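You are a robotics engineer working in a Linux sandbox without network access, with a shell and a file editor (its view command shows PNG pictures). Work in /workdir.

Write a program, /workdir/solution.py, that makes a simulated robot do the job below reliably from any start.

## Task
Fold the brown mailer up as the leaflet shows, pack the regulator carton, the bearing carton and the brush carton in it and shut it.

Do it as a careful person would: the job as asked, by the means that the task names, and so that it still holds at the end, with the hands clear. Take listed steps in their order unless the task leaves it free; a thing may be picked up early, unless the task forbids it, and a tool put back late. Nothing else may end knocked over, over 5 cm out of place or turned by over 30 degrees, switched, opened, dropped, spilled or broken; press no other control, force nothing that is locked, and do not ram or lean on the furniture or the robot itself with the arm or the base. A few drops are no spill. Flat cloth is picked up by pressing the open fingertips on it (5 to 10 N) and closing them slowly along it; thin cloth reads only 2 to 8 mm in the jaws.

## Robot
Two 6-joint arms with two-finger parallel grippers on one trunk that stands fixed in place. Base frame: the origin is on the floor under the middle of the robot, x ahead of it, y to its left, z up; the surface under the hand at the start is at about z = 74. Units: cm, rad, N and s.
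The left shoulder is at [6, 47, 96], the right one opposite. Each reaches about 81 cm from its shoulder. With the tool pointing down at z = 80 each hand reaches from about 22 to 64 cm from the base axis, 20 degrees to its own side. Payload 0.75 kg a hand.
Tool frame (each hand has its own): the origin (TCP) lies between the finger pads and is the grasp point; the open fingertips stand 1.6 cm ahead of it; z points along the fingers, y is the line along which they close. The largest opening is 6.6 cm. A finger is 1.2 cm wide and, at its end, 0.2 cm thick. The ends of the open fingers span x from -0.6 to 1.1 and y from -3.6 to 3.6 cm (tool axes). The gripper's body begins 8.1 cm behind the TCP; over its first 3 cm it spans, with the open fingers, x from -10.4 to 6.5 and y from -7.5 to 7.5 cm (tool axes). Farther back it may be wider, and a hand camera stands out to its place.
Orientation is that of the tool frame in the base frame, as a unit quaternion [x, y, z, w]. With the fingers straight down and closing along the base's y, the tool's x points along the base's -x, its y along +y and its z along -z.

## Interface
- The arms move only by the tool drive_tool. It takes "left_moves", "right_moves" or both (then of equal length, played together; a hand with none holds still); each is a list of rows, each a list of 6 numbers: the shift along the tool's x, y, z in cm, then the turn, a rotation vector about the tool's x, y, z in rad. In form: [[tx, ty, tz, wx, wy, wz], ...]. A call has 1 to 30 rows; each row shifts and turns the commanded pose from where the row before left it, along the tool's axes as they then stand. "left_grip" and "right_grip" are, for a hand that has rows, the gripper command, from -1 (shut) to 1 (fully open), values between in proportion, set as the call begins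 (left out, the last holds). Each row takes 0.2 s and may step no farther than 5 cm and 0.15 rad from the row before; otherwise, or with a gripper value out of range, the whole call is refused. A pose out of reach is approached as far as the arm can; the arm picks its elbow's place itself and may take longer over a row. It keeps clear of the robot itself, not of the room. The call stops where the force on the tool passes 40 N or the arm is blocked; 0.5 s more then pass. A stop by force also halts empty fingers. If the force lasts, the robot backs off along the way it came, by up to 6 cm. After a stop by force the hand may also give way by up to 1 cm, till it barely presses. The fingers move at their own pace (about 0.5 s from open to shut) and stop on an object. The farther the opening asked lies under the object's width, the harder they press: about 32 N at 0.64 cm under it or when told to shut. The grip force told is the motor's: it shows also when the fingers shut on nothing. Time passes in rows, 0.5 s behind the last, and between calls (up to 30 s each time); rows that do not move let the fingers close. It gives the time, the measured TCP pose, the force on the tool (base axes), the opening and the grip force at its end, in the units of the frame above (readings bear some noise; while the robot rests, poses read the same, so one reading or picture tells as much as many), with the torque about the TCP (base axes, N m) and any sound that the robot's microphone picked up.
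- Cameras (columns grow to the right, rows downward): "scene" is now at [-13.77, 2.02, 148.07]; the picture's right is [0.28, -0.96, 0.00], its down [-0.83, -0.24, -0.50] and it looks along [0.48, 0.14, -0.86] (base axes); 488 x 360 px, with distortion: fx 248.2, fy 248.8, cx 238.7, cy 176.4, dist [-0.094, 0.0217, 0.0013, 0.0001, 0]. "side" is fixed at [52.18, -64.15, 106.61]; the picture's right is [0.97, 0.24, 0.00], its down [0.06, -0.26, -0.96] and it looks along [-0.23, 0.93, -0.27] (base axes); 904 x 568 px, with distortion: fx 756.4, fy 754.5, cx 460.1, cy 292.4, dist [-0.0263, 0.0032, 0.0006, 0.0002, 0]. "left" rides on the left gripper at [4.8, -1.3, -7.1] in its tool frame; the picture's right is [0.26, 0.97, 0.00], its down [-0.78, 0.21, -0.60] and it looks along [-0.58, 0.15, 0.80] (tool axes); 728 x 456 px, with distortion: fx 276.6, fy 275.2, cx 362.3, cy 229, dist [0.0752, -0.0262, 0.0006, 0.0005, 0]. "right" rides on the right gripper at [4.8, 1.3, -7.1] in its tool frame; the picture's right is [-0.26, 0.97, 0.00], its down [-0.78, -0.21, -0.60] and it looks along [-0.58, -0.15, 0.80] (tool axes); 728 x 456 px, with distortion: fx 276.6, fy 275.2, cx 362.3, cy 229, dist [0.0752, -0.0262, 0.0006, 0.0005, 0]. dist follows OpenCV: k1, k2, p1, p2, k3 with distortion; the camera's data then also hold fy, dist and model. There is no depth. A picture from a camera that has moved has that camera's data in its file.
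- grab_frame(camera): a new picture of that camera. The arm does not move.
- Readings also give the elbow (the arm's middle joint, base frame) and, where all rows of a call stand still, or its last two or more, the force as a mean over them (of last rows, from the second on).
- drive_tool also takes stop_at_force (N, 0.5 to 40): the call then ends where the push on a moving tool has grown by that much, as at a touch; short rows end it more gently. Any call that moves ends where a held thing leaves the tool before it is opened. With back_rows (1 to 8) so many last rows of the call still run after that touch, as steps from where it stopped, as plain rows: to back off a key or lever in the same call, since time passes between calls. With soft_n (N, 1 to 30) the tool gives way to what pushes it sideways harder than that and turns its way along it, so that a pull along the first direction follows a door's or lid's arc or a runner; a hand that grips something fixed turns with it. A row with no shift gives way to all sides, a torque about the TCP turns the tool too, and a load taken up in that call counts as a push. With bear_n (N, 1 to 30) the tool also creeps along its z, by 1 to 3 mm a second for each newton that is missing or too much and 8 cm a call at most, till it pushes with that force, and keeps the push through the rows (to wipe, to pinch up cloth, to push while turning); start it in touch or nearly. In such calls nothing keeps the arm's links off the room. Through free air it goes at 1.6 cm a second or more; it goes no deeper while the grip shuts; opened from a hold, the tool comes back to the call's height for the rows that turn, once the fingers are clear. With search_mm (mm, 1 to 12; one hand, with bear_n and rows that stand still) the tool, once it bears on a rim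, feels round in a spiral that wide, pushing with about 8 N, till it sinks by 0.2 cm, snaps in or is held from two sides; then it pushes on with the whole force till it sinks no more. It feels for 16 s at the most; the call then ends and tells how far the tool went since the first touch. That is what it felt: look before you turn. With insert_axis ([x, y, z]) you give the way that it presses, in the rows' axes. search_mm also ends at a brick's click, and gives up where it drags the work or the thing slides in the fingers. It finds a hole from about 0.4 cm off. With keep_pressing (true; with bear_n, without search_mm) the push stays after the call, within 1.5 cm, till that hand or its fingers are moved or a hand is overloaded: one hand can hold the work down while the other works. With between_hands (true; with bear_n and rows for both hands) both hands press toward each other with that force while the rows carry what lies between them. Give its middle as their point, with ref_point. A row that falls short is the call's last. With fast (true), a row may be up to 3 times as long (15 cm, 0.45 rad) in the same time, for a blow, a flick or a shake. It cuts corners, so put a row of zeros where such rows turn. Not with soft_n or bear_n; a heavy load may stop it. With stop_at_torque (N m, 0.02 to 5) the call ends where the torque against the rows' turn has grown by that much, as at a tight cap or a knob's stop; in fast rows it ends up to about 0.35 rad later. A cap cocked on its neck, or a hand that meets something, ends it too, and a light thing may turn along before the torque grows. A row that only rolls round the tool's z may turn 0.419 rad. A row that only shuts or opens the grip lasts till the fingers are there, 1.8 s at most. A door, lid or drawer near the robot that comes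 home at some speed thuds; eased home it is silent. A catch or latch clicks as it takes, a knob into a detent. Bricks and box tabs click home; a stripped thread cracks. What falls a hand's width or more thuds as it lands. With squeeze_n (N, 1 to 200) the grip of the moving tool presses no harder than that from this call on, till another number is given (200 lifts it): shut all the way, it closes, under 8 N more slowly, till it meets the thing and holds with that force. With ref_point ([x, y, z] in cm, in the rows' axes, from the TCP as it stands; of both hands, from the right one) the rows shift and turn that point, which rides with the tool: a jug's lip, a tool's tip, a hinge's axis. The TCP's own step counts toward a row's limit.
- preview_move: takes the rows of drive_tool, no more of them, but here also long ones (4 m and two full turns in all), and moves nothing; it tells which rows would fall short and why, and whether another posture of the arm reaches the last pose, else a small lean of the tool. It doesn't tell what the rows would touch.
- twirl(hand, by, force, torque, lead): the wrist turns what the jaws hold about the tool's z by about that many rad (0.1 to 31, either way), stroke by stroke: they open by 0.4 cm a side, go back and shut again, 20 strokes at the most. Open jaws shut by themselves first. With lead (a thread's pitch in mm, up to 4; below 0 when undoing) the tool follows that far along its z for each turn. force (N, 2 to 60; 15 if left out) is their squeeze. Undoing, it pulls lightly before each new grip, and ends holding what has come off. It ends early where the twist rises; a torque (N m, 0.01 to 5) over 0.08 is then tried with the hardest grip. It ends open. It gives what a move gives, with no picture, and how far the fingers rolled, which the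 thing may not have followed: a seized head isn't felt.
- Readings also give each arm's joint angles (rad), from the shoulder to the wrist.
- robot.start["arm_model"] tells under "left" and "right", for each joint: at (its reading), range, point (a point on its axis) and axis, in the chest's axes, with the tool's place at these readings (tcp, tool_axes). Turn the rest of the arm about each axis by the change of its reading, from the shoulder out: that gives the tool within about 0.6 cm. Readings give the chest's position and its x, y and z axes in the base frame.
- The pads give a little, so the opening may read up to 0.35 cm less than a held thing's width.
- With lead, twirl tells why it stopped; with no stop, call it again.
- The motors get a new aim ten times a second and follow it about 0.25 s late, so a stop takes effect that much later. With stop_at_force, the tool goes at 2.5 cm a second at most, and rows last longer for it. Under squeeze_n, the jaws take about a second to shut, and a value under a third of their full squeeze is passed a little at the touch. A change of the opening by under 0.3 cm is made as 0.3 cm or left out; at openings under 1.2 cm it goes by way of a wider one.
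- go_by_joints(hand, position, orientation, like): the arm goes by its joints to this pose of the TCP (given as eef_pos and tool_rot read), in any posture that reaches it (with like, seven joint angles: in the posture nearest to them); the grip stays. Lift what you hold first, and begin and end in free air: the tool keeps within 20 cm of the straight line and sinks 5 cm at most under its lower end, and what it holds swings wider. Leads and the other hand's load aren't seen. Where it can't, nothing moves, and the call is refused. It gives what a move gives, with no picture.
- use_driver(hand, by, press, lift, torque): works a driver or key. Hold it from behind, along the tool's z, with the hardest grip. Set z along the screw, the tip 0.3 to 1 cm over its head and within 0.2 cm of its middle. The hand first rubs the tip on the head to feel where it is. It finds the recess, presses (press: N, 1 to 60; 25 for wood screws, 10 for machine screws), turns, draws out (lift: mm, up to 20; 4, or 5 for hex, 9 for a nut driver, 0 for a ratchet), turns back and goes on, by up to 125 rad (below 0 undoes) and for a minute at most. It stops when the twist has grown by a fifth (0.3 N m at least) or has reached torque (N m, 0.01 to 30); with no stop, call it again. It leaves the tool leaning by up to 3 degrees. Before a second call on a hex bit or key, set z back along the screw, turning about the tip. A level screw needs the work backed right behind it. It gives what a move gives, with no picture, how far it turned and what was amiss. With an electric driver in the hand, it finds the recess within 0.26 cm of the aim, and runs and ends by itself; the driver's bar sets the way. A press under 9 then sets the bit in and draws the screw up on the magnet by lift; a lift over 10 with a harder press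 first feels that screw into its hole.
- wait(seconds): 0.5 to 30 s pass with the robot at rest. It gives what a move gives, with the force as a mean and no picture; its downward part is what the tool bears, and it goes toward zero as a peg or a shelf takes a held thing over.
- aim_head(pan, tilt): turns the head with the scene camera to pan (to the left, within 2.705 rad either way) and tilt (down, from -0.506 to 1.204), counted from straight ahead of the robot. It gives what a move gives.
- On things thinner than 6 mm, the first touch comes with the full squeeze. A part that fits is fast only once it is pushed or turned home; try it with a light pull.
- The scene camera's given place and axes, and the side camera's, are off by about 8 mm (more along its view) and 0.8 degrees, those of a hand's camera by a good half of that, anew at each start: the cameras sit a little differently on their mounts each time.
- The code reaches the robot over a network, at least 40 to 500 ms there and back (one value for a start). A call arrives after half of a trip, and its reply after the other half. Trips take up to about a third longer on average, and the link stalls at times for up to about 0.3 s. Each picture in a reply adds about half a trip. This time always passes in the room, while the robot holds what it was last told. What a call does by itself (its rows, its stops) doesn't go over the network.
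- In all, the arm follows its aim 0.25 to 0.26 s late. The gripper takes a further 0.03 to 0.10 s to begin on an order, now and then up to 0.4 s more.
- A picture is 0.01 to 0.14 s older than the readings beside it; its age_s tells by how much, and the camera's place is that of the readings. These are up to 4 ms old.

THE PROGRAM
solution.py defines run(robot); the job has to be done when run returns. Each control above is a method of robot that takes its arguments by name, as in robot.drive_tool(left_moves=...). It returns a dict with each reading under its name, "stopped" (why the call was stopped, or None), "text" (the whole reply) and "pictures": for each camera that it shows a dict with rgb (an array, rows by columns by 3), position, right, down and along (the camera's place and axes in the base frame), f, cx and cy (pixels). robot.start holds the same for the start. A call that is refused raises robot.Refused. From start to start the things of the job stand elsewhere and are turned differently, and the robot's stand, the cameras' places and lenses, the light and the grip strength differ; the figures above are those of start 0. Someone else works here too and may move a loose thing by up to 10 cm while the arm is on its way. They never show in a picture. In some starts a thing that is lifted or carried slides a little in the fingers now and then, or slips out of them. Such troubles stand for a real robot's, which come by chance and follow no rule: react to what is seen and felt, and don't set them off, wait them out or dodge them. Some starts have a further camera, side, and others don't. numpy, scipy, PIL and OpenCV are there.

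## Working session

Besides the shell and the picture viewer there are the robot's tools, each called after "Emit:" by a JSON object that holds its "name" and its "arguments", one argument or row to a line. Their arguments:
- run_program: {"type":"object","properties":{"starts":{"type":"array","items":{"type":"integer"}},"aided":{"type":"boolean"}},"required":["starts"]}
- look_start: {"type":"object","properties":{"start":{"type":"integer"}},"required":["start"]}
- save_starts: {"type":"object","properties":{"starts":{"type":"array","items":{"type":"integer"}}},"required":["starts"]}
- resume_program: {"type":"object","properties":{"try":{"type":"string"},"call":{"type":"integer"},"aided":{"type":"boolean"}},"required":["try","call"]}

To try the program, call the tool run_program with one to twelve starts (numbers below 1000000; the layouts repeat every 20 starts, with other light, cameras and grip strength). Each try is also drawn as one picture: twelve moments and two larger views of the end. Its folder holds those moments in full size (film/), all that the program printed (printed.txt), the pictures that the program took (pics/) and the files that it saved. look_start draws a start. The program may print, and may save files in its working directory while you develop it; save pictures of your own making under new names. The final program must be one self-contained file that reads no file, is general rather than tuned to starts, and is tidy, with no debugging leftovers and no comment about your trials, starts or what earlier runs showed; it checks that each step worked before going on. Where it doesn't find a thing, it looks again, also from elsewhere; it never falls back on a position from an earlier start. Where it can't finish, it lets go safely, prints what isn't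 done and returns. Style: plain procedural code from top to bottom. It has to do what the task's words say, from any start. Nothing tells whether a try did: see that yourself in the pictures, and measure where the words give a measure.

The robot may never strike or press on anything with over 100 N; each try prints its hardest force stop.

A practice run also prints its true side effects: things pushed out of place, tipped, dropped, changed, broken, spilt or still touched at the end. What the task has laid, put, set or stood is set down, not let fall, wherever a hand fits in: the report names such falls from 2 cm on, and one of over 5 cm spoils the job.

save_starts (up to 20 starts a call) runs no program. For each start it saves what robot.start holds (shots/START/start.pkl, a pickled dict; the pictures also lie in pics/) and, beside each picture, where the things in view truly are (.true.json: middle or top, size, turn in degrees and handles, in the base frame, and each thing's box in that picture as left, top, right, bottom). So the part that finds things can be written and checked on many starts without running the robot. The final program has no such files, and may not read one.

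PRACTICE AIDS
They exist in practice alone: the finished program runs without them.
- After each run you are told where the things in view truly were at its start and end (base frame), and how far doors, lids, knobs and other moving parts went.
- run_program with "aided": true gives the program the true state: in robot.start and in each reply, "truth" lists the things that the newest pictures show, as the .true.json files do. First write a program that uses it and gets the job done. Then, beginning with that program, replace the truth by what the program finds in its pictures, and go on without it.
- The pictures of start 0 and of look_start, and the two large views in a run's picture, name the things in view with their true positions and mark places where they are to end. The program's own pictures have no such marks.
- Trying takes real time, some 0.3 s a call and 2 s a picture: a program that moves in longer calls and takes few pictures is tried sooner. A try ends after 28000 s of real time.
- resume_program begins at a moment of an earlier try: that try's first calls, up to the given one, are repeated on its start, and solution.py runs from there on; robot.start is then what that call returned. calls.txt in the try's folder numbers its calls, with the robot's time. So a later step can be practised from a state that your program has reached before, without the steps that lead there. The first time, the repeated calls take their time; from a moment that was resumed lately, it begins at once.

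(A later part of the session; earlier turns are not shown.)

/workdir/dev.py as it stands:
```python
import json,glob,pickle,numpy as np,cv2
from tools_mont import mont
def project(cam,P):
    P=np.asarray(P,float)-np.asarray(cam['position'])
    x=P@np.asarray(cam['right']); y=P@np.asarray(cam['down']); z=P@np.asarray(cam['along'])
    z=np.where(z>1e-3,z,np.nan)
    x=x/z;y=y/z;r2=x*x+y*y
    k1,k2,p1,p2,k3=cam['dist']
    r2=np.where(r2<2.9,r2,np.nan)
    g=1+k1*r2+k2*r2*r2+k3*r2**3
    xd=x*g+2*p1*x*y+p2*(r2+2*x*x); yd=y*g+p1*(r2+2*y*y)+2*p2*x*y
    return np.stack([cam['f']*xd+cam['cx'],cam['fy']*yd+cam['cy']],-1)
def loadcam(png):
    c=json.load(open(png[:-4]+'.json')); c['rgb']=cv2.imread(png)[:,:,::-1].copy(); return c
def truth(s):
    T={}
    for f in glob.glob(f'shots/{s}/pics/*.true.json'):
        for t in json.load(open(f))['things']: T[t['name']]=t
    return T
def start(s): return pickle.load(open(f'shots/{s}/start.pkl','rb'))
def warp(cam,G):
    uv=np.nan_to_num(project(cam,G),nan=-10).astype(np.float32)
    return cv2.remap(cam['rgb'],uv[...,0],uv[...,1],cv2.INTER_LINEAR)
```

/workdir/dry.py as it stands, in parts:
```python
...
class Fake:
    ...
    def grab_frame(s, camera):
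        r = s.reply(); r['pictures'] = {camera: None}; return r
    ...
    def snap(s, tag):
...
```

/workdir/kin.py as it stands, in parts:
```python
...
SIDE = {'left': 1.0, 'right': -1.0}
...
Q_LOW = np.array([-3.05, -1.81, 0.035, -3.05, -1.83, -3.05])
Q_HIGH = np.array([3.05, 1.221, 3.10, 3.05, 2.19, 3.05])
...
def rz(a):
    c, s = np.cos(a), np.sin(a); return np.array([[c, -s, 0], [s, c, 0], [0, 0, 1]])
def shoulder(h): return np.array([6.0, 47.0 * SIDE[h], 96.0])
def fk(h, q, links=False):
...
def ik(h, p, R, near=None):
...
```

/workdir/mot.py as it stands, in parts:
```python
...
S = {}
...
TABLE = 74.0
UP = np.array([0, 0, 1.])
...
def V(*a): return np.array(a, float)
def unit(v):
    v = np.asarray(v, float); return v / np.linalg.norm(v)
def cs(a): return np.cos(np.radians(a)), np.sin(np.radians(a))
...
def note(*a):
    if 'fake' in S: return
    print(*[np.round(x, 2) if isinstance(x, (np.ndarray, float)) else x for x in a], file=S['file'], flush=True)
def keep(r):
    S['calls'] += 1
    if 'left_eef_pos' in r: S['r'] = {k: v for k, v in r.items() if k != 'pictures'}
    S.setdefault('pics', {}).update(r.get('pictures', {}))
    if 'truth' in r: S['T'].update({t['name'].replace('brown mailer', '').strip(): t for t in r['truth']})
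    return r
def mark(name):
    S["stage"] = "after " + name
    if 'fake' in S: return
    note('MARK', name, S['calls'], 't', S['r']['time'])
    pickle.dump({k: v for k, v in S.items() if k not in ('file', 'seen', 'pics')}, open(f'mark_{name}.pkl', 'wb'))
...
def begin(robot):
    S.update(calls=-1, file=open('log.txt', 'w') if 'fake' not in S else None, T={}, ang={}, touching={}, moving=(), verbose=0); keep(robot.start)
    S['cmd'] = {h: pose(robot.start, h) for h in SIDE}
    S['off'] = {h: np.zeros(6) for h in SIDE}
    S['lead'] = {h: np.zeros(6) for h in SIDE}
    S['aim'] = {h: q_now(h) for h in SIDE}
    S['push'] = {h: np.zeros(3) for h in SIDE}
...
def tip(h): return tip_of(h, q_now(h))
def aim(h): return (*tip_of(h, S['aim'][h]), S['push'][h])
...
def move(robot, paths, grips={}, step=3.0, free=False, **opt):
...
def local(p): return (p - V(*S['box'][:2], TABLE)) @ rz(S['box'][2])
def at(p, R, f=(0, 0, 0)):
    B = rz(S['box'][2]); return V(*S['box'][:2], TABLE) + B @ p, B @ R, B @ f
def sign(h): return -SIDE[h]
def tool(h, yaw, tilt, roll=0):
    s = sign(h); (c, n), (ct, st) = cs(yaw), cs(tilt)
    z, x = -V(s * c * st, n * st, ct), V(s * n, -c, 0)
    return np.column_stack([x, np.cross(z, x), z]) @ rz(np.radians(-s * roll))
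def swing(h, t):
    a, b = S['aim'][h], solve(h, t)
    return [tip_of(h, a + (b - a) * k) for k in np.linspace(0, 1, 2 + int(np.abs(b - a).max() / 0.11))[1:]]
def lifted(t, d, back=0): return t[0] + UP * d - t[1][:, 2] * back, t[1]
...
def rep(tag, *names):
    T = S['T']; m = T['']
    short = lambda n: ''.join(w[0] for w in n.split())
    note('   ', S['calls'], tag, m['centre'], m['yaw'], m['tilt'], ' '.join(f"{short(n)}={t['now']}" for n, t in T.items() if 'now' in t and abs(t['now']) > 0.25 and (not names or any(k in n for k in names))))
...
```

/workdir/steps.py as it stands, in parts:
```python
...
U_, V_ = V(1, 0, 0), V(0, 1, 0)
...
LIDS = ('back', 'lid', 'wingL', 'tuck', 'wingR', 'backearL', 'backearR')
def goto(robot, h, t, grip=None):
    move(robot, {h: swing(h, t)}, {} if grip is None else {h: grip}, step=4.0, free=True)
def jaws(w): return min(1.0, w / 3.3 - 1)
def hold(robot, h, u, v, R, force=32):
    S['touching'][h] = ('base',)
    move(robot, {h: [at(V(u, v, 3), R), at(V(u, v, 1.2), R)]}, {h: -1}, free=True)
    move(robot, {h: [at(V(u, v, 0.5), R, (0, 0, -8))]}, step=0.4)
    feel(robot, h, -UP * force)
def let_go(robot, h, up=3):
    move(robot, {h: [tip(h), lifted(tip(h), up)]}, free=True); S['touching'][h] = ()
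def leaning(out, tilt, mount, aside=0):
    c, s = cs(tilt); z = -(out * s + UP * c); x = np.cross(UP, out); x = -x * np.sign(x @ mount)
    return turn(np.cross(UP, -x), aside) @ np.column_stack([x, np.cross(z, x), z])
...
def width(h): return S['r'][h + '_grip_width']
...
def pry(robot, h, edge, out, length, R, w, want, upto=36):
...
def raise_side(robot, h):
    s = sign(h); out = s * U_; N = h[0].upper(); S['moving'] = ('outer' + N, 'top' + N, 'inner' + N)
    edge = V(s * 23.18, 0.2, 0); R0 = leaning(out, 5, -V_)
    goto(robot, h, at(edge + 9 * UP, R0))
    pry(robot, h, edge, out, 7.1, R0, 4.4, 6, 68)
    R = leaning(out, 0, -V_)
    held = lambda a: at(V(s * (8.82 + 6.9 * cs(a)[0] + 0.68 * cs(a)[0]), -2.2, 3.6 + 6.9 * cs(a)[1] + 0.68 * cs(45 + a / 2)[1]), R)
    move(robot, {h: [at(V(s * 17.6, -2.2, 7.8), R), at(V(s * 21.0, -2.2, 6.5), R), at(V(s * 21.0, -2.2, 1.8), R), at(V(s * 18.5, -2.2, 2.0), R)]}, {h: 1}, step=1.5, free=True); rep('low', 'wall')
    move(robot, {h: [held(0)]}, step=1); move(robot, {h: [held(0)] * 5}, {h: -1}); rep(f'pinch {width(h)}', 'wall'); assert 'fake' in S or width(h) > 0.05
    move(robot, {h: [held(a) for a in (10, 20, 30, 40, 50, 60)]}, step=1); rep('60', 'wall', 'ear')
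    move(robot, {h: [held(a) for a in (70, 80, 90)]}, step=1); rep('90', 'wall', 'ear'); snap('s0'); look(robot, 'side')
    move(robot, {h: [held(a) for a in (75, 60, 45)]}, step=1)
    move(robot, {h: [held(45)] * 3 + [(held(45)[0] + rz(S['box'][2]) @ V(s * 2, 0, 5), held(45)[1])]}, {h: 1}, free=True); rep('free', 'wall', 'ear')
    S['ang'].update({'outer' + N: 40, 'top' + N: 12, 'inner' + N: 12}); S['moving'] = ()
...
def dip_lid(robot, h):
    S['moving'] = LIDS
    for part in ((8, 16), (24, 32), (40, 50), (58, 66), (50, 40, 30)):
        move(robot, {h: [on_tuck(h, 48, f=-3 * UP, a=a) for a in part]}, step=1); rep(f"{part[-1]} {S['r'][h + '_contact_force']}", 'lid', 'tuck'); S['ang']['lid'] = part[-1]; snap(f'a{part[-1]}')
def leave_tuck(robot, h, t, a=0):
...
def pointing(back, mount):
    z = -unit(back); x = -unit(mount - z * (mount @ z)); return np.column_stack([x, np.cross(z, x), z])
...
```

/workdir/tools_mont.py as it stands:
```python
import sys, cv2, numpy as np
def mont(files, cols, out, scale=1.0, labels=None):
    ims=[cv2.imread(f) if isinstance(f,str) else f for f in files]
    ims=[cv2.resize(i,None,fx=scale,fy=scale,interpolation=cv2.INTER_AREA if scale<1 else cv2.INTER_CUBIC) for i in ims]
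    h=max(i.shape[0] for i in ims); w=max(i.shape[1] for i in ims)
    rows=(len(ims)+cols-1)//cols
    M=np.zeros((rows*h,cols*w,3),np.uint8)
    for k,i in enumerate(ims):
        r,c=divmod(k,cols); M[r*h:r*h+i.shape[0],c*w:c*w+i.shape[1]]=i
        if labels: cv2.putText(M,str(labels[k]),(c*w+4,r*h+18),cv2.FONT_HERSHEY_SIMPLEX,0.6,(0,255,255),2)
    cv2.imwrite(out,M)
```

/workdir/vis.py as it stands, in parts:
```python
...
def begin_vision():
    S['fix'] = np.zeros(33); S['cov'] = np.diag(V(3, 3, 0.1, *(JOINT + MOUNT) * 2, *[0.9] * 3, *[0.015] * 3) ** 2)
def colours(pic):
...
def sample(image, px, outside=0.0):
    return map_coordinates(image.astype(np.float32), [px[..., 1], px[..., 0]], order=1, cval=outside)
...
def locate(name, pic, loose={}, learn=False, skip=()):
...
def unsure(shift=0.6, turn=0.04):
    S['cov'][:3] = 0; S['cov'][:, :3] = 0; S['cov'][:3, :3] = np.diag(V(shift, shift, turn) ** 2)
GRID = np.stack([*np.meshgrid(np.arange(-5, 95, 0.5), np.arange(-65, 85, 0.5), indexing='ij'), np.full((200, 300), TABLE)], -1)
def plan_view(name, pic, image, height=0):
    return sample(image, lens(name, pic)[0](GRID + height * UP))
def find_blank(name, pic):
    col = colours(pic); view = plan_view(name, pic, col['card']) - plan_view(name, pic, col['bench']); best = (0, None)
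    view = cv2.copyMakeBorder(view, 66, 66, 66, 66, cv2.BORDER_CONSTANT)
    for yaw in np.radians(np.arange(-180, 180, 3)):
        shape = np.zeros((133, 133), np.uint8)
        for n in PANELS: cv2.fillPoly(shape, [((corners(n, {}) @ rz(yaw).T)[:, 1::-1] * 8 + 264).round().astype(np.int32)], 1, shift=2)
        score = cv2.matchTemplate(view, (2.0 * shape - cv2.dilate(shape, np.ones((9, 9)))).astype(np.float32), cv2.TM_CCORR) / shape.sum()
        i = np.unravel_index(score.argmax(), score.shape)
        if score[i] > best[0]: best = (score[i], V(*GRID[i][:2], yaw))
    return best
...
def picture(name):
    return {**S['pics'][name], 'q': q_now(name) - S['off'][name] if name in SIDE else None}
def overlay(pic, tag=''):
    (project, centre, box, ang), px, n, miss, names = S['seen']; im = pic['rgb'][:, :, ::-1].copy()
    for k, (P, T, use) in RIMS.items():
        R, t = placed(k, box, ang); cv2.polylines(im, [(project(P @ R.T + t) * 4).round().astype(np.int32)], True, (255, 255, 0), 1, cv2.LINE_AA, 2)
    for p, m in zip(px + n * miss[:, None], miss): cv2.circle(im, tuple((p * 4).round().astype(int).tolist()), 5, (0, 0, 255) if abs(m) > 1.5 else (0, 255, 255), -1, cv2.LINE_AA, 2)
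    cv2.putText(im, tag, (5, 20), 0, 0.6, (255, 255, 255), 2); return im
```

```bash
cd /workdir && cat > first.py <<'E'
from steps import *
from vis import *
SQUARE = rz(-np.pi / 2)
def still(robot, h, grip=None, rows=2):
    move(robot, {h: [aim(h)] * rows}, {} if grip is None else {h: grip})
def visit(robot, h, t, grip=None):
    move(robot, {h: swing(h, t) + [t[:2]] * 2}, {} if grip is None else {h: grip}, step=4.0, free=True)
def scene(robot):
    keep(robot.grab_frame(camera='scene')); return picture('scene')
def sight(name, loose={}, learn=False, skip=()):
    if 'fake' in S: return {}
    pic = picture(name); got = locate(name, pic, loose, learn, skip); log_view(name, pic, got); return got
def log_view(name, pic, got):
    T = S['T'].get(''); n = S['views'] = S.get('views', 0) + 1
    pickle.dump((name, pic, dict(S['ang']), S['box'], S['fix'], S['T']), open(f'view_{n:03d}.pkl', 'wb'))
    if 'seen' in S: cv2.imwrite(f'view_{n:03d}.jpg', overlay(pic, f"{n} {name} call {S['calls']}"))
    note('  view', n, name, got and {k: round(float(v), 2) for k, v in got.items()}, S['box'] * (1, 1, 57.3), 'err', (S['box'] * (1, 1, 57.3) - V(*T['centre'][:2], T['yaw'])) if T else '')
def aside(h): return V(30, 33 * SIDE[h], 96), SQUARE @ tool(h, 0, 5, 100)
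def survey(robot):
    begin_vision(); S['box'] = V(32, 8, -np.pi / 2)
    for h in sorted(SIDE, key=lambda h: tip(h)[0][1] * SIDE[h], reverse=True): visit(robot, h, aside(h), 1)
    if 'fake' in S: T = S['T']['']; S['box'] = V(*T['centre'][:2], np.radians(T['yaw']))
    else: score, S['box'] = find_blank('scene', scene(robot)); note('blank', score)
    sight('scene', learn=True); S['bench'] = S['pics'].get('scene')
    middle = at(V(0, 5, 0), np.eye(3))[0]
    for h in SIDE:
        sight(h, learn=True)
        centre = V(np.clip(middle[0], 33, 38), np.clip(middle[1] * SIDE[h], -8, 22) * SIDE[h], TABLE)
        for u, v, z, yaw, tilt, roll in ((9, 5, 20, 0, 5, 172), (3, 3, 13, 15, 38, 150), (17, 0, 14, 0, 12, 90), (6, -2, 13, -5, 55, 75), (9, -6, 16, 0, 20, 10)):
            visit(robot, h, (centre + SQUARE @ V(sign(h) * u, v, z), SQUARE @ tool(h, yaw, tilt, roll))); sight(h, learn=True)
        visit(robot, h, aside(h))
    note('fix', np.degrees(S['off']['left']), np.degrees(S['off']['right']), S['fix'][9:12], S['fix'][21:24], np.sqrt(np.diag(S['cov']))[:3])
def reaches(h, t, spare=1.5):
    q = ik(h, t[0] - 1.6 * t[1][:, 2], t[1])
    return q is not None and (q > Q_LOW + 0.1).all() and (q < Q_HIGH - 0.1).all() and q[4] > 0.28 and np.linalg.norm(fk(h, q, True)[1] - shoulder(h)) < 60.6 - spare
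def steady(robot, h):
    B = rz(S['box'][2])
    for tilt in (25, 32, 38, 43, 47):
        for u in (0, 2, -2, -4):
            p = at(V(u, -3.5, 0.3), B)[0]; d = unit((p - shoulder(h)) * (1, 1, 0)); R = B.T @ pointing(UP * cs(tilt)[0] - d * cs(tilt)[1], np.cross(d, UP))
            if reaches(h, at(V(u, -3.5, 0.3), R)):
                goto(robot, h, at(V(u, -3.5, 9), R), -1); hold(robot, h, u, -3.5, R, 26); return u
def by_tuck(a, turn, u, r=2.5):
    return V(u, 5.65 + 17.86 * cs(a)[0] + r * cs(turn)[0], 0.15 + 17.86 * cs(a)[1] + r * cs(turn)[1]), leaning(V_, turn - 90, -U_)
def lift_by_tuck(robot):
    h, g = 'left', 'right'; S['moving'] = LIDS
    u = np.clip(steady(robot, g), -3, 0); edge = V(u, 29.72, 0); R0, R = leaning(V_, 5, -U_), leaning(V_, 0, -U_)
    visit(robot, h, at(edge + V(0, -1, 9), R0), jaws(4.4)); unsure(0.3, 0.02); sight(h, learn=True)
    pry(robot, h, edge, V_, 6.21, R0, 4.4, 6, 68)
    move(robot, {h: [at(V(u, v, z), R) for v, z in ((24.6, 7.0), (27.5, 5.8), (27.5, 1.6), (25.5, 1.8))]}, {h: 1}, step=1.5, free=True); rep('low')
    move(robot, {h: [at(*by_tuck(0, 90, u))]}, step=1); still(robot, h, -1, 5); rep(f'pinch {width(h)}'); assert 'fake' in S or width(h) > 0.05
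    for part in ((10, 20, 30), (40, 50, 60), (70, 80, 90, 100), (90, 75, 60, 48)):
        move(robot, {h: [at(*by_tuck(a, 90, u), 3 * V(0, *cs(a))) for a in part]}, step=2); rep(f"{part[-1]} {S['r'][h + '_contact_force']}"); S['ang'].update(back=part[-1], tuck=90 - part[-1]); snap(f'k{part[-1]}')
    move(robot, {h: [at(*by_tuck(48, 90, u))]}); let_go(robot, g, 8); visit(robot, g, aside(g)); rep('let go')
    return by_tuck(48, 90, u)
def haul(robot, h, held, stops):
    path = []
    for goal in stops:
        start = S['box'].copy()
        for k in np.linspace(0, 1, 7)[1:]:
            S['box'] = start + (goal - start) * k; path.append(at(held[0] + 0.3 * UP, held[1]))
    move(robot, {h: path + [at(*held)] * 3}, step=1.0); rep('carried')
def swing_round(robot, held):
    h = 'left'
    haul(robot, h, held, [V(30, 10, -np.pi / 2)])
    t = at(*held); move(robot, {h: [t] * 3 + [lifted(t, 7)]}, {h: 1}, free=True); rep('free'); S['moving'] = (); S['ang'].update(back=44, tuck=22)
    visit(robot, h, at(V(-22, 4, 20), tool(h, 0, 20, 100)))
    unsure(1.5, 0.1); scene(robot)
    for name in ('scene', h, 'right'): sight(name, dict(back=12, lid=8, tuck=12), True)
E
cat > solution.py <<'E'
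import sys; sys.path.insert(0,'/workdir')
from first import *
def run(robot):
    begin(robot); survey(robot); mark('v')
    held = lift_by_tuck(robot); mark('k')
    swing_round(robot, held); mark('r')
E
for s in 0 2 4 6 7 17; do echo == $s; python dry.py $s; done
```

```text
== 0
   call 16 after v {'r:beam': 0.2}
   call 17 after v {'r:beam': 0.1}
   call 18 after v {'r:beam': 0.1}
   snap k30 {'lf:tuck': -0.1}
   snap k60 {'lf:tuck': -0.1}
[('run', 5), ('lift_by_tuck', 53)] left cannot reach [35.4 19.5 94.2] [ 0.  0. -1.] [ 7.52760065e-01  1.88942763e-01  1.67017676e+00 -3.22894613e-17
  1.28247313e+00  3.05659468e+00]
time 116 calls 36
== 2
[('run', 4), ('survey', 30), ('visit', 7)] left cannot reach [41. 25. 87.] [-0.16 -0.59 -0.79] [ 0.23426009  0.34185272  1.88311656  0.76924153  1.08597063 -3.07681484]
time 14 calls 3
== 4
   call 9 None {'r:reach': 0.4}
   call 10 None {'r:reach': 0.8}
   snap k30 {'lf:tuck': -0.1}
[('run', 5), ('lift_by_tuck', 53)] left cannot reach [43.5 23.8 91.2] [-0.  0. -1.] [5.54256980e-01 3.40956457e-01 1.55107534e+00 1.24670872e-17
 1.24956085e+00 3.05007781e+00]
time 114 calls 35
== 6
[('run', 4), ('survey', 30), ('visit', 7)] left cannot reach [36. 25. 87.] [-0.16 -0.59 -0.79] [ 0.26774014  0.21699133  2.08385378  0.81114241  1.01425291 -3.11802941]
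time 16 calls 3
== 7
[('run', 4), ('survey', 30), ('visit', 7)] left cannot reach [40.1 25.  87. ] [-0.16 -0.59 -0.79] [ 0.23986176  0.31828629  1.92201751  0.77672646  1.07190799 -3.08537381]
time 13 calls 3
== 17
[('run', 4), ('survey', 30), ('visit', 7)] left cannot reach [36.  24.4 87. ] [-0.16 -0.59 -0.79] [ 0.28562729  0.22151519  2.07682707  0.81616036  1.00627389 -3.10506104]
time 14 calls 3
```

```bash
cd /workdir
python - <<'E'
s=open('first.py').read()
a=s.index("        for u, v, z, yaw, tilt, roll in"); b=s.index("        visit(robot, h, aside(h))")
s=s[:a]+"""        for u, v, far, yaw, tilt, roll in ((8, 0, 21, 0, 5, 0), (2, 6, 22, 15, 42, 25), (2, -3, 24, -5, 57, 80), (13, 0, 18, 0, 12, 90), (9, -2, 15, -10, 8, 150)):
            R = SQUARE @ tool(h, yaw, tilt, roll); t = centre + SQUARE @ V(sign(h) * u, v, 0) - far * R[:, 2], R
            if reaches(h, t): visit(robot, h, t); sight(h, learn=True)
            else: print('skip', h, u, v)
"""+s[b:]
s=s.replace("sight('scene', learn=True); S['bench'] = S['pics'].get('scene')","sight('scene', learn=True); S['bench'] = S['pics'].get('scene'); S['heights'] = np.zeros(GRID.shape[:2])")
s=s.replace("    note('fix',","    if 'fake' not in S: S['heights'] = relief(S['bench'])\n    note('fix',")
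a=s.index("def steady"); b=s.index("def by_tuck")
s=s[:a]+"""HULL = np.array([(x, y * k, z) for k in (-1, 1) for x, y, z in ((3.5, 7.5, -9.6), (-3.5, 7.5, -9.6), (3.5, 7.5, -12), (-3.5, 7.5, -12), (6.5, 2.8, -9.6), (6.5, 2.8, -11.6), (-8, 2.7, -10.9), (-12, 2.7, -10.9), (-12, 2.7, -15.6), (3, 4, -5.3), (-2.6, 4, -5.3))])
def height_at(P, heights):
    return sample(heights, (P[..., 1::-1] - GRID[0, 0, 1::-1]) * 2)
def room(t):
    P = HULL @ t[1].T + t[0]
    return min((P[:, 2] - TABLE - height_at(P, S['heights'])).min(), np.hypot(np.maximum(P[:, 0] - 17.7, 0), np.maximum(P[:, 2] - 83.3, 0)).min() - 1)
def steady(robot, h):
    B = rz(S['box'][2])
    for tilt in (25, 32, 38, 43, 47):
        for u in (0, 2, -2, 4, -4):
            for roll in (0, 45, 90):
                p = at(V(u, -3.5, 0.3), B)[0]; d = unit((p - shoulder(h)) * (1, 1, 0)); R = B.T @ pointing(UP * cs(tilt)[0] - d * cs(tilt)[1], d) @ rz(np.radians(roll))
                if reaches(h, at(V(u, -3.5, 0.3), R)) and room(at(V(u, -3.5, 0.3), R)) > 0.8:
                    note('steady', tilt, u, roll); goto(robot, h, at(V(u, -3.5, 9), R), -1); hold(robot, h, u, -3.5, R, 26); return u
"""+s[b:]
s=s.replace("leaning(V_, turn - 90, -U_)","leaning(V_, turn - 90, U_)").replace("leaning(V_, 5, -U_), leaning(V_, 0, -U_)","leaning(V_, 5, U_), leaning(V_, 0, U_)")
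s=s.replace("at(V(-22, 4, 20), tool(h, 0, 20, 100))","at(V(-18, 2, 18), tool(h, 0, 30, 90))")
open('first.py','w').write(s)
s=open('vis.py').read()
s=s.replace("def find_blank","""def relief(pic):
    col = colours(pic); spot = lambda r: cv2.getStructuringElement(cv2.MORPH_ELLIPSE, (r, r))
    things = cv2.morphologyEx((plan_view('scene', pic, col['bench'] | col['card']) < 0.5).astype(np.uint8), cv2.MORPH_OPEN, spot(4))
    white = cv2.morphologyEx((plan_view('scene', pic, col['label']) > 0.5).astype(np.uint8), cv2.MORPH_CLOSE, spot(13))
    tall = cv2.distanceTransform(cv2.dilate(cv2.morphologyEx(white, cv2.MORPH_OPEN, spot(25)), spot(5)), cv2.DIST_L2, 3)
    return np.maximum(2.5 * things, np.minimum(tall, 27))
def find_blank""")
open('vis.py','w').write(s)
E
for s in 0 1 2 4 6 7 17 10; do echo == $s; python dry.py $s; done
```

```text
== 0
   snap k30 {'lf:tuck': -0.1}
   snap k60 {'lf:tuck': -0.1}
   snap k100 {'lf:tuck': -0.1, 'rb:lid': -0.1, 'rb:wingR': -0.1}
   snap k48 {'lf:tuck': -0.1}
   call 41 after k {'l:reach': 0.6}
time 121 calls 43
== 1
time 62 calls 15
== 2
time 61 calls 15
== 4
   snap k30 {'lf:tuck': -0.1}
   snap k60 {'lf:tuck': -0.1}
   snap k100 {'lf:tuck': -0.1, 'rb:lid': -0.1, 'rb:tuck': 0.3}
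   snap k48 {'lf:tuck': -0.1}
   call 41 after k {'l:reach': 0.6}
time 119 calls 43
== 6
   snap k30 {'lf:tuck': -0.1}
   snap k60 {'lf:tuck': -0.1}
   snap k100 {'lf:tuck': -0.1}
   snap k48 {'lf:tuck': -0.1}
   call 43 after k {'l:reach': 0.6}
time 133 calls 45
== 7
time 60 calls 15
== 17
time 62 calls 15
== 10
[('run', 5), ('lift_by_tuck', 58), ('visit', 7)] left cannot reach [64.2 -0.2 83. ] [-0.09  0.   -1.  ] None
time 67 calls 18Traceback (most recent call last):
  File "/workdir/dry.py", line 96, in <module>
    try: solution.run(r)
         ~~~~~~~~~~~~^^^
  File "/workdir/solution.py", line 6, in run
    swing_round(robot, held); mark('r')
    ~~~~~~~~~~~^^^^^^^^^^^^^
  File "/workdir/first.py", line 78, in swing_round
    unsure(1.5, 0.1); scene(robot)
                      ~~~~~^^^^^^^
  File "/workdir/first.py", line 9, in scene
    keep(robot.grab_frame(camera='scene')); return picture('scene')
                                                   ~~~~~~~^^^^^^^^^
  File "/workdir/vis.py", line 150, in picture
    return {**S['pics'][name], 'q': q_now(name) - S['off'][name] if name in SIDE else None}
           ^^^^^^^^^^^^^^^^^^^^^^^^^^^^^^^^^^^^^^^^^^^^^^^^^^^^^^^^^^^^^^^^^^^^^^^^^^^^^^^^
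TypeError: 'NoneType' object is not a mapping
Traceback (most recent call last):
  File "/workdir/dry.py", line 96, in <module>
    try: solution.run(r)
         ~~~~~~~~~~~~^^^
  File "/workdir/solution.py", line 5, in run
    held = lift_by_tuck(robot); mark('k')
  File "/workdir/first.py", line 57, in lift_by_tuck
    u = np.clip(steady(robot, g), -3, 0); edge = V(u, 29.72, 0); R0, R = leaning(V_, 5, U_), leaning(V_, 0, U_)
TypeError: '>=' not supported between instances of 'NoneType' and 'int'
Traceback (most recent call last):
  File "/workdir/dry.py", line 96, in <module>
    try: solution.run(r)
         ~~~~~~~~~~~~^^^
  File "/workdir/solution.py", line 5, in run
    held = lift_by_tuck(robot); mark('k')
  File "/workdir/first.py", line 57, in lift_by_tuck
    u = np.clip(steady(robot, g), -3, 0); edge = V(u, 29.72, 0); R0, R = leaning(V_, 5, U_), leaning(V_, 0, U_)
TypeError: '>=' not supported between instances of 'NoneType' and 'int'
Traceback (most recent call last):
  File "/workdir/dry.py", line 96, in <module>
    try: solution.run(r)
         ~~~~~~~~~~~~^^^
  File "/workdir/solution.py", line 6, in run
    swing_round(robot, held); mark('r')
    ~~~~~~~~~~~^^^^^^^^^^^^^
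  File "/workdir/first.py", line 78, in swing_round
    unsure(1.5, 0.1); scene(robot)
                      ~~~~~^^^^^^^
  File "/workdir/first.py", line 9, in scene
    keep(robot.grab_frame(camera='scene')); return picture('scene')
                                                   ~~~~~~~^^^^^^^^^
  File "/workdir/vis.py", line 150, in picture
    return {**S['pics'][name], 'q': q_now(name) - S['off'][name] if name in SIDE else None}
           ^^^^^^^^^^^^^^^^^^^^^^^^^^^^^^^^^^^^^^^^^^^^^^^^^^^^^^^^^^^^^^^^^^^^^^^^^^^^^^^^
TypeError: 'NoneType' object is not a mapping
Traceback (most recent call last):
  File "/workdir/dry.py", line 96, in <module>
    try: solution.run(r)
         ~~~~~~~~~~~~^^^
  File "/workdir/solution.py", line 6, in run
    swing_round(robot, held); mark('r')
    ~~~~~~~~~~~^^^^^^^^^^^^^
  File "/workdir/first.py", line 78, in swing_round
    unsure(1.5, 0.1); scene(robot)
                      ~~~~~^^^^^^^
  File "/workdir/first.py", line 9, in scene
    keep(robot.grab_frame(camera='scene')); return picture('scene')
                                                   ~~~~~~~^^^^^^^^^
  File "/workdir/vis.py", line 150, in picture
    return {**S['pics'][name], 'q': q_now(name) - S['off'][name] if name in SIDE else None}
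           ^^^^^^^^^^^^^^^^^^^^^^^^^^^^^^^^^^^^^^^^^^^^^^^^^^^^^^^^^^^^^^^^^^^^^^^^^^^^^^^^
TypeError: 'NoneType' object is not a mapping
Traceback (most recent call last):
  File "/workdir/dry.py", line 96, in <module>
    try: solution.run(r)
         ~~~~~~~~~~~~^^^
  File "/workdir/solution.py", line 5, in run
    held = lift_by_tuck(robot); mark('k')
  File "/workdir/first.py", line 57, in lift_by_tuck
    u = np.clip(steady(robot, g), -3, 0); edge = V(u, 29.72, 0); R0, R = leaning(V_, 5, U_), leaning(V_, 0, U_)
TypeError: '>=' not supported between instances of 'NoneType' and 'int'
Traceback (most recent call last):
  File "/workdir/dry.py", line 96, in <module>
    try: solution.run(r)
         ~~~~~~~~~~~~^^^
  File "/workdir/solution.py", line 5, in run
    held = lift_by_tuck(robot); mark('k')
  File "/workdir/first.py", line 57, in lift_by_tuck
    u = np.clip(steady(robot, g), -3, 0); edge = V(u, 29.72, 0); R0, R = leaning(V_, 5, U_), leaning(V_, 0, U_)
TypeError: '>=' not supported between instances of 'NoneType' and 'int'
```

```bash
cd /workdir && python - <<'E'
s=open('first.py').read()
a=s.index("def steady"); b=s.index("def by_tuck")
s=s[:a]+"""def steady(robot, h):
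    B = rz(S['box'][2])
    for tilt in (25, 32, 38, 43, 47):
        for u in (12, 7, 4, 0, -4):
            for roll in (90, 60, 120, 30):
                p = at(V(u, -3.5, 0.3), B)[0]; d = unit((p - shoulder(h)) * (1, 1, 0)); R = B.T @ pointing(UP * cs(tilt)[0] - d * cs(tilt)[1], d) @ rz(np.radians(roll))
                t = at(V(u, -3.5, 0.3), R)
                if reaches(h, t) and room(t) > 0.8 and local(HULL @ t[1].T + t[0])[:, 1].max() < 3.5:
                    print('steady', tilt, u, roll); goto(robot, h, at(V(u, -3.5, 9), R), -1); hold(robot, h, u, -3.5, R, 28); return u
"""+s[b:]
s=s.replace("u = np.clip(steady(robot, g), -3, 0); edge","steady(robot, g); u = -2; edge").replace("(70, 80, 90, 100), (90, 75, 60, 48)","(70, 80, 88, 95), (85, 72, 60, 48)")
s=s.replace("    keep(robot.grab_frame(camera='scene')); return picture('scene')","    keep(robot.grab_frame(camera='scene')); return 'fake' in S or picture('scene')")
s=s.replace("V(30, 10, -np.pi / 2)","V(29, 11, -np.pi / 2)")
open('first.py','w').write(s)
E
for s in 0 1 2 3 4 5 6 7 8 11 12 14 16 17 18 19; do echo == $s $(python dry.py $s 2>&1 | grep -v "{'lf:tuck': -0.1}" | tail -8 | cut -c1-200); done
```

```text
== 0 steady 25 12 90 time 123 calls 43
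== 1 steady 25 12 90 time 128 calls 45
== 2 time 114 calls 41
== 3 steady 25 12 90 time 119 calls 43
== 4 steady 25 12 90 time 122 calls 43
== 5 steady 25 12 90 time 128 calls 45
== 6 steady 32 0 60 time 131 calls 45
== 7 time 114 calls 41
== 8 steady 25 12 90 time 125 calls 43
== 11 steady 25 12 90 time 124 calls 43
== 12 steady 25 12 90 time 124 calls 43
== 14 steady 25 12 90 time 125 calls 43
== 16 steady 25 12 90 time 124 calls 43
== 17 steady 25 12 90 time 125 calls 44
== 18 time 112 calls 40
== 19 steady 25 12 90 time 121 calls 43
```

```bash
cd /workdir && cat > tmp/h1.py <<'E'
import sys; sys.path.insert(0,'/workdir')
from first import *
from dev import truth
np.set_printoptions(linewidth=200,suppress=True,precision=2)
S['heights']=np.zeros(GRID.shape[:2]); h='right'
for s in (2,7,18):
    T=truth(s)['brown mailer']; S['box']=V(*T['centre'][:2],np.radians(T['yaw'])); B=rz(S['box'][2])
    for tilt,u,v,roll in ([(43,0,-3.5,0),(47,0,-3.5,0),(47,-4,-4,0),(47,-4,-4,90),(50,-4,-4,0),(47,-7,-4.5,0),(47,-12,-4,0)] if s!=18 else [(25,12,-3.5,0),(25,12,-3.5,30),(25,14,-3,60),(25,19,-3,90),(15,14,-3,45)]):
        p = at(V(u, v, 0.3), B)[0]; d = unit((p - shoulder(h)) * (1, 1, 0)); R = B.T @ pointing(UP * cs(tilt)[0] - d * cs(tilt)[1], d) @ rz(np.radians(roll))
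        t = at(V(u, v, 0.3), R); q=ik(h,t[0]-1.6*t[1][:,2],t[1])
        print(s,tilt,u,v,roll,q, q is not None and np.linalg.norm(fk(h, q, True)[1] - shoulder(h)).round(1), room(t).round(1), local(HULL @ t[1].T + t[0])[:, 1].max().round(1))
E
python tmp/h1.py
```

```text
2 43 0 -3.5 0 [ 1.11  1.16  0.83 -0.    0.4   0.  ] 57.6 2.1 -1.5
2 47 0 -3.5 0 [ 1.11  1.14  0.92  0.    0.26 -0.  ] 56.7 1.7 -2.6
2 47 -4 -4 0 [1.16 1.08 1.04 0.   0.2  0.  ] 55.3 1.7 -3.3
2 47 -4 -4 90 [1.16 1.08 1.04 0.   0.2  1.57] 55.3 1.0 -4.5
2 50 -4 -4 0 [ 1.16  1.08  1.09  0.    0.1  -0.  ] 54.7 1.4 -4.1
2 47 -7 -4.5 0 [ 1.2   1.05  1.12 -0.    0.16  0.  ] 54.3 1.3 -3.9
2 47 -12 -4 0 [1.28 1.04 1.13 0.   0.15 0.  ] 54.2 -1.0 -3.6
7 43 0 -3.5 0 [ 1.16  1.37  0.41 -0.    0.61 -0.  ] 60.2 2.1 -1.6
7 47 0 -3.5 0 [ 1.16  1.29  0.61 -0.    0.42  0.  ] 59.3 1.7 -2.7
7 47 -4 -4 0 [ 1.21  1.2   0.78 -0.    0.33  0.  ] 58.0 1.7 -3.3
7 47 -4 -4 90 [ 1.21  1.2   0.78 -0.    0.33  1.57] 58.0 1.0 -4.6
7 50 -4 -4 0 [ 1.21  1.19  0.85 -0.    0.23  0.  ] 57.4 1.4 -4.1
7 47 -7 -4.5 0 [ 1.25  1.16  0.89 -0.    0.28  0.  ] 57.0 -0.8 -3.9
7 47 -12 -4 0 [ 1.32  1.15  0.89 -0.    0.28  0.  ] 57.0 -1.0 -3.6
18 25 12 -3.5 0 [ 1.2   0.8   1.44 -0.    0.46  0.  ] 49.3 -1.0 2.5
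18 25 12 -3.5 30 [ 1.2   0.8   1.44 -0.    0.46  0.52] 49.3 -0.3 5.3
18 25 14 -3 60 [1.17 0.77 1.51 0.   0.43 1.05] 48.1 1.4 5.8
18 25 19 -3 90 [1.11 0.68 1.7  0.   0.33 1.57] 44.3 2.1 4.2
18 15 14 -3 45 [ 1.17  0.84  1.3  -0.    0.73  0.79] 51.5 1.7 7.2
```

```bash
cd /workdir && cat > tmp/h2.py <<'E'
import sys; sys.path.insert(0,'/workdir')
from first import *
from dev import truth
np.set_printoptions(linewidth=200,suppress=True,precision=1)
LOW=np.vstack([RIMS[n][0] for n in PANELS if n not in ('lid','tuck','wingL','wingR')])
def gap(kind,spot,P):
    d=np.abs((P[:,:2]-spot[:2])@rz(spot[2])[:2,:2])-V(*CARTONS[kind][:2])/2
    return (np.linalg.norm(np.maximum(d,0),axis=1)+np.minimum(d.max(1),0)).min()
for s in range(20):
    T=truth(s); m=T['brown mailer']; b=V(*m['centre'][:2],np.radians(m['yaw'])); al=s in (9,10,13,15)
    y=max(b[1],11); goal=V(38.5,3 if al else 7,-np.pi/2)
    stops=[b,goal] if al else [b,V(28,y,b[2]),V(28,y,-np.pi/2),V(29,11,-np.pi/2),goal]
    legs=[np.vstack([LOW@rz(p[2]).T+V(*p[:2],0) for p in np.linspace(a,c,12)]) for a,c in zip(stops,stops[1:])]
    Z=np.array([(u,v,0) for u in np.arange(-26,26.1,1) for v in np.arange(-16,11.1,1) if abs(v)<=7 or abs(u)<=17])@rz(goal[2]).T+V(*goal[:2],0)
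    o=[]
    for k in CARTONS:
        t=T[k+' carton']; sp=V(*t['centre'][:2],np.radians(t['yaw']))
        o.append(f"{k[:3]} {np.array([gap(k,sp,P) for P in legs])} zone {gap(k,sp,Z):.1f}")
    print(s,' | '.join(o))
E
python tmp/h2.py
```

```text
0 reg [ 0.4  0.7  6.  -2.6] zone -2.5 | bea [10.7 11.5 14.1  4.7] zone 6.2 | bru [ 7.6  8.4 12.6  3.1] zone 4.6
1 reg [ 2.1  1.6  6.7 -2.6] zone -1.2 | bea [10.7  4.3 -2.  -2.1] zone -2.1 | bru [ 8.   8.  12.9  3.8] zone 5.0
2 reg [ 9.3  5.2  4.3 -2.6] zone -2.5 | bea [ 0.7 10.9 19.5 10. ] zone 11.5 | bru [ 5.7  8.2 12.9  3. ] zone 4.6
3 reg [-0.2 -2.4 -0.7 -2.5] zone -2.5 | bea [ 3.2  5.3 11.6  1.8] zone 3.1 | bru [13.5 16.9 20.1 10.6] zone 12.2
4 reg [ 1.   5.5 12.3  2.2] zone 3.3 | bea [12.4 18.2 21.8 12.3] zone 13.8 | bru [ 6.1 11.9 18.7  9.2] zone 10.7
5 reg [ 3.8  3.1  1.  -2.6] zone -2.5 | bea [ 0.2  0.2  6.9 -1.8] zone -0.8 | bru [ 8.6  8.6 15.   5.5] zone 7.0
6 reg [11.8  4.   0.9 -2.6] zone -2.5 | bea [ 8.1  2.4  3.5 -2.2] zone -2.2 | bru [ 4.4  3.3 10.   0.5] zone 2.1
7 reg [14.9 11.7  8.6 -1.7] zone -2.5 | bea [ 4.6  3.9  6.4 -2.1] zone -0.9 | bru [ 8.  11.4 16.4  6.9] zone 8.5
8 reg [10.3  4.7  5.9 -1.7] zone -2.5 | bea [ 3.2  5.2  8.9 -0.4] zone 1.0 | bru [ 6.5  8.5 17.6  8.1] zone 9.6
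9 reg [2.8] zone 5.5 | bea [8.2] zone 7.4 | bru [5.9] zone 3.0
10 reg [6.] zone 5.1 | bea [14.3] zone 12.4 | bru [5.9] zone 2.6
11 reg [ 2.3 -0.7  5.3 -2.6] zone -2.5 | bea [ 3.3  5.3 12.9  3. ] zone 4.5 | bru [ 4.7  6.  10.7  1.2] zone 2.8
12 reg [ 2.3  0.8  5.1 -2.5] zone -2.6 | bea [ 0.1 -2.  -2.1 -2.1] zone -1.7 | bru [ 7.4  9.6 19.2  9.7] zone 11.2
13 reg [5.4] zone 2.6 | bea [7.2] zone 4.3 | bru [1.7] zone -0.7
14 reg [ 7.6  6.   8.  -0.5] zone -2.6 | bea [ 7.2  7.2 15.3  5.8] zone 7.3 | bru [ 7.8 11.1 17.9  7.6] zone 8.0
15 reg [5.4] zone 4.8 | bea [5.8] zone 3.2 | bru [3.5] zone 1.3
16 reg [ 5.2  2.9  2.6 -2.5] zone -2.5 | bea [ 6.8  7.4 10.8  1.5] zone 2.9 | bru [ 8.2  8.7 15.4  5.4] zone 7.0
17 reg [ 7.1  7.   5.9 -2.4] zone -2.5 | bea [18.9 18.9 20.3 11.2] zone 12.4 | bru [ 5.   5.   5.7 -1.7] zone -1.5
18 reg [ 9.6  9.1  5.7 -2.5] zone -2.3 | bea [ 5.6  5.6  5.3 -2.1] zone -1.8 | bru [11.6 11.6 12.8  3.3] zone 4.8
19 reg [11.  17.7 24.1 13.9] zone 12.3 | bea [ 7.5 12.6 15.9  5.6] zone 2.9 | bru [ 2.4  9.1 15.6  5.4] zone 5.0
```

```bash
cd /workdir && python - <<'E'
s=open('first.py').read()
a=s.index("def steady")
s=s[:a]+"""def steady(robot, h, spots):
    B = rz(S['box'][2])
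    for tilt in (25, 32, 38, 43):
        for u, v in spots:
            for roll in (90, 45, 0):
                p = at(V(u, v, 0.3), B)[0]; d = unit((p - shoulder(h)) * (1, 1, 0)); R = B.T @ pointing(UP * cs(tilt)[0] - d * cs(tilt)[1], d) @ rz(np.radians(roll))
                t = at(V(u, v, 0.3), R)
                if reaches(h, t, 2.5) and room(t) > 0.8:
                    note('steady', tilt, u, v, roll); goto(robot, h, at(V(u, v, 9), R), -1); hold(robot, h, u, v, R, 28); return
    raise ValueError('no hold')
def by_tuck(a, u, r=2.5):
    return V(u, 5.65 + 17.86 * cs(a)[0], 0.15 + 17.86 * cs(a)[1] + r), leaning(V_, 0, U_)
def haul(robot, h, held, stops, up=0.3):
    path = []
    for goal in stops:
        start = S['box'].copy()
        for k in np.linspace(0, 1, 2 + int(abs(goal - start)[2] / 0.15))[1:]:
            S['box'] = start + (goal - start) * k; path.append(at(held[0] + up * UP, held[1]))
    move(robot, {h: path + [at(*held)] * 3}, step=1.2); rep('carried')
def lift_by_tuck(robot):
    h, g = 'left', 'right'; S['moving'] = LIDS; u = -2
    steady(robot, g, [(u, -3) for u in (12, 6, 0)] + [(u, -10) for u in (3, -2)]); edge = V(u, 29.72, 0); R0, R = leaning(V_, 5, U_), leaning(V_, 0, U_)
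    visit(robot, h, at(edge + V(0, -1, 9), R0), jaws(4.4)); unsure(0.3, 0.02); sight(h, learn=True)
    pry(robot, h, edge, V_, 6.21, R0, 4.4, 6, 68)
    move(robot, {h: [at(V(u, v, z), R) for v, z in ((24.6, 7.0), (27.5, 5.8), (27.5, 1.6), (25.5, 1.8))]}, {h: 1}, step=1.5, free=True); rep('low')
    move(robot, {h: [at(*by_tuck(0, u))]}, step=1); still(robot, h, -1, 5); rep(f'pinch {width(h)}'); assert 'fake' in S or width(h) > 0.05
    let_go(robot, g, 6); visit(robot, g, aside(g)); mark('p')
    x, y, yaw = S['box']; x, y = min(x, 28), max(y, 11)
    move(robot, {h: [at(*by_tuck(14, u))]}, step=1); rep('ramp')
    haul(robot, h, by_tuck(14, u), [V(x, y, yaw), V(x, y, -np.pi / 2), V(29, 11, -np.pi / 2)], 0); note(S['box'])
    steady(robot, g, [(14.8, -1)]); S['ang'].update(back=14, tuck=76); rep('held')
    scene(robot); unsure(1.5, 0.1); sight('scene', dict(back=4, lid=6), skip=('tuck',)); sight(g, dict(back=4, lid=6), skip=('tuck',))
    u = local(tip(h)[0])[0]; note('u', local(tip(h)[0]))
    for part in ((20, 30), (40, 50, 60), (70, 80, 88, 95), (85, 72, 60, 48)):
        move(robot, {h: [at(*by_tuck(a, u), 3 * V(0, *cs(a))) for a in part]}, step=2); rep(f"{part[-1]} {S['r'][h + '_contact_force']}"); S['ang'].update(back=part[-1], tuck=90 - part[-1]); snap(f'k{part[-1]}')
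    t = at(*by_tuck(48, u)); move(robot, {h: [t]}); move(robot, {h: [t] * 3 + [lifted(t, 5)]}, {h: 1}, free=True); rep('free'); S['moving'] = (); S['ang'].update(back=44, tuck=22)
    visit(robot, h, at(V(-18, 2, 18), tool(h, 0, 30, 90)))
    unsure(0.5, 0.03); scene(robot)
    for name in ('scene', h): sight(name, dict(back=12, lid=8, tuck=12), True)
"""
s=s.replace("(q < Q_HIGH - 0.1).all()","(q < Q_HIGH - 0.08).all()")
open('first.py','w').write(s)
E
cat > solution.py <<'E'
import sys; sys.path.insert(0,'/workdir')
from first import *
def run(robot):
    begin(robot); survey(robot); mark('v')
    lift_by_tuck(robot); mark('k')
E
for s in 0 1 2 3 4 5 6 7 8 11 12 14 16 17 18 19; do echo == $s $(python dry.py $s 2>&1 | grep -v "{'lf:tuck': -0.1}" | tail -8 | cut -c1-200); done
```

```text
== 0 [('run', 5)] no hold time 109 calls 36
== 1 [('run', 5)] no hold time 115 calls 38
== 2 [('run', 5)] no hold time 118 calls 38
== 3 [('run', 5)] no hold time 107 calls 36
== 4 [('run', 5)] no hold time 110 calls 36
== 5 [('run', 5)] no hold time 114 calls 38
== 6 [('run', 5)] no hold time 120 calls 38
== 7 [('run', 5)] no hold time 118 calls 38
== 8 [('run', 5)] no hold time 113 calls 37
== 11 [('run', 5)] no hold time 113 calls 37
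== 12 [('run', 5)] no hold time 113 calls 37
== 14 [('run', 5)] no hold time 114 calls 37
== 16 [('run', 5)] no hold time 110 calls 36
== 17 [('run', 5)] no hold time 111 calls 37
== 18 [('run', 5)] no hold time 64 calls 15
== 19 [('run', 5)] no hold time 112 calls 37
```

```bash
cd /workdir && cat > tmp/h1.py <<'E'
import sys; sys.path.insert(0,'/workdir')
from first import *
from dev import truth
np.set_printoptions(linewidth=200,suppress=True,precision=2)
S['heights']=np.zeros(GRID.shape[:2]); h='right'
for box in (V(29,11,-np.pi/2),V(27.2,19.8,np.radians(-73))):
    S['box']=box; B=rz(S['box'][2])
    for tilt,u,v,roll in [(25,14.8,-1,90),(25,14.8,-1,45),(25,14.8,-1,0),(25,12,-3,90),(25,12,-3,45),(32,6,-3,90),(15,12,-3,90)]:
        p = at(V(u, v, 0.3), B)[0]; d = unit((p - shoulder(h)) * (1, 1, 0)); R = B.T @ pointing(UP * cs(tilt)[0] - d * cs(tilt)[1], d) @ rz(np.radians(roll))
        t = at(V(u, v, 0.3), R); q=ik(h,t[0]-1.6*t[1][:,2],t[1])
        print(tilt,u,v,roll,q, q is not None and np.linalg.norm(fk(h, q, True)[1] - shoulder(h)).round(1), room(t).round(1), local(HULL @ t[1].T + t[0])[:, 1].max().round(1))
print(Q_LOW,Q_HIGH)
import pickle
print(pickle.load(open('shots/0/start.pkl','rb'))['arm_model']['right'])
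E
python tmp/h1.py | cut -c1-1200
```

```text
25 14.8 -1 90 [1.1  0.58 1.92 0.   0.21 1.57] 39.4 0.2 8.7
25 14.8 -1 45 [1.1  0.58 1.92 0.   0.21 0.79] 39.4 0.2 8.9
25 14.8 -1 0 [ 1.1   0.58  1.92  0.    0.21 -0.  ] 39.4 -0.7 5.3
25 12 -3 90 [ 1.16  0.61  1.85 -0.    0.25  1.57] 41.1 -1.0 7.1
25 12 -3 45 [ 1.16  0.61  1.85 -0.    0.25  0.79] 41.1 -1.0 7.1
32 6 -3 90 [ 1.2   0.71  1.69 -0.    0.18  1.57] 44.4 -1.0 6.9
15 12 -3 90 [ 1.16  0.66  1.69 -0.    0.54  1.57] 44.6 -0.7 7.9
25 14.8 -1 90 [1.13 0.79 1.47 0.   0.45 1.57] 48.8 2.8 6.4
25 14.8 -1 45 [1.13 0.79 1.47 0.   0.45 0.79] 48.8 2.8 7.6
25 14.8 -1 0 [ 1.13  0.79  1.47  0.    0.45 -0.  ] 48.8 1.6 5.2
25 12 -3 90 [1.19 0.81 1.42 0.   0.47 1.57] 49.6 0.4 5.0
25 12 -3 45 [1.19 0.81 1.42 0.   0.47 0.79] 49.6 0.4 5.9
32 6 -3 90 [ 1.25  0.91  1.27 -0.    0.41  1.57] 52.1 -1.0 4.8
15 12 -3 90 [ 1.19  0.89  1.2  -0.    0.78  1.57] 53.1 1.2 6.2
[-3.05 -1.81  0.04 -3.05 -1.83 -3.05] [3.05 1.22 3.1  3.05 2.19 3.05]
{'at': [0.93724, 0.43005, 0.0, 1.09345, 0.00052, 1.6352, 0.9334], 'range': [[-3.05433, 3.05433], [-1.81514, 1.22173], [0.0, 0.0], [0.03491, 3.10669], [-3.05433, 3.05433], [-1.8326, 2.19911], [-3.05433, 3.05433]], 'point': [[6.0, -47.0, -4.81], [6.0, -47.0, 0.0], [6.0, -47.0, 0.0], [16.61, -32.56, 24.79], [28.44, -16.46, 25.73], [34.35, -8.41, 26.21], [34.24, -8.55, 15.74]], 'axis': [[0.0, 0.0, 1.0], [-0.8059, 0.592, 0.0], [0.0, 0.0, 0.0], [-0.8059, 0.592, 0.0], [0.5914, 0.805, 0.0474], [-0.8059, 0.592, 0.0004], [-0.0105, -0.0135, -0.9999]], 'slides': [False, False, False, False, False, False, False], 'tcp': [34.15, -8.68, 6.24], 'tool_axes': [[-0.9999, -0.0029, 0.0097], [-0.003, 0.9999, -0.0135], [-0.0097, -0.0135, -0.9999]]}
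```

```bash
cd /workdir && python - <<'E'
s=open('first.py').read()
s=s.replace("for tilt in (25, 32, 38, 43):","for tilt in (15, 25, 32, 38, 43):").replace("[(u, -3) for u in (12, 6, 0)]","[(u, -3) for u in (14, 6, 0)]")
s=s.replace("    steady(robot, g, [(14.8, -1)]); S['ang']","    R = tool(g, 0, 38); goto(robot, g, at(V(15, 0, 9), R), -1); hold(robot, g, 14.8, 0, R); S['ang']")
open('first.py','w').write(s)
E
for s in 0 1 2 3 4 5 6 7 8 11 12 14 16 17 18 19; do echo == $s $(python dry.py $s 2>&1 | grep -v "{'lf:tuck': -0.1}" | tail -8 | cut -c1-200); done
```

```text
== 0 time 133 calls 49
== 1 time 139 calls 51
== 2 time 142 calls 51
== 3 time 131 calls 49
== 4 time 134 calls 49
== 5 time 138 calls 51
== 6 time 144 calls 51
== 7 time 142 calls 51
== 8 time 137 calls 50
== 11 time 137 calls 50
== 12 time 137 calls 50
== 14 time 138 calls 50
== 16 time 134 calls 49
== 17 time 135 calls 50
== 18 time 136 calls 50
== 19 time 136 calls 50
```

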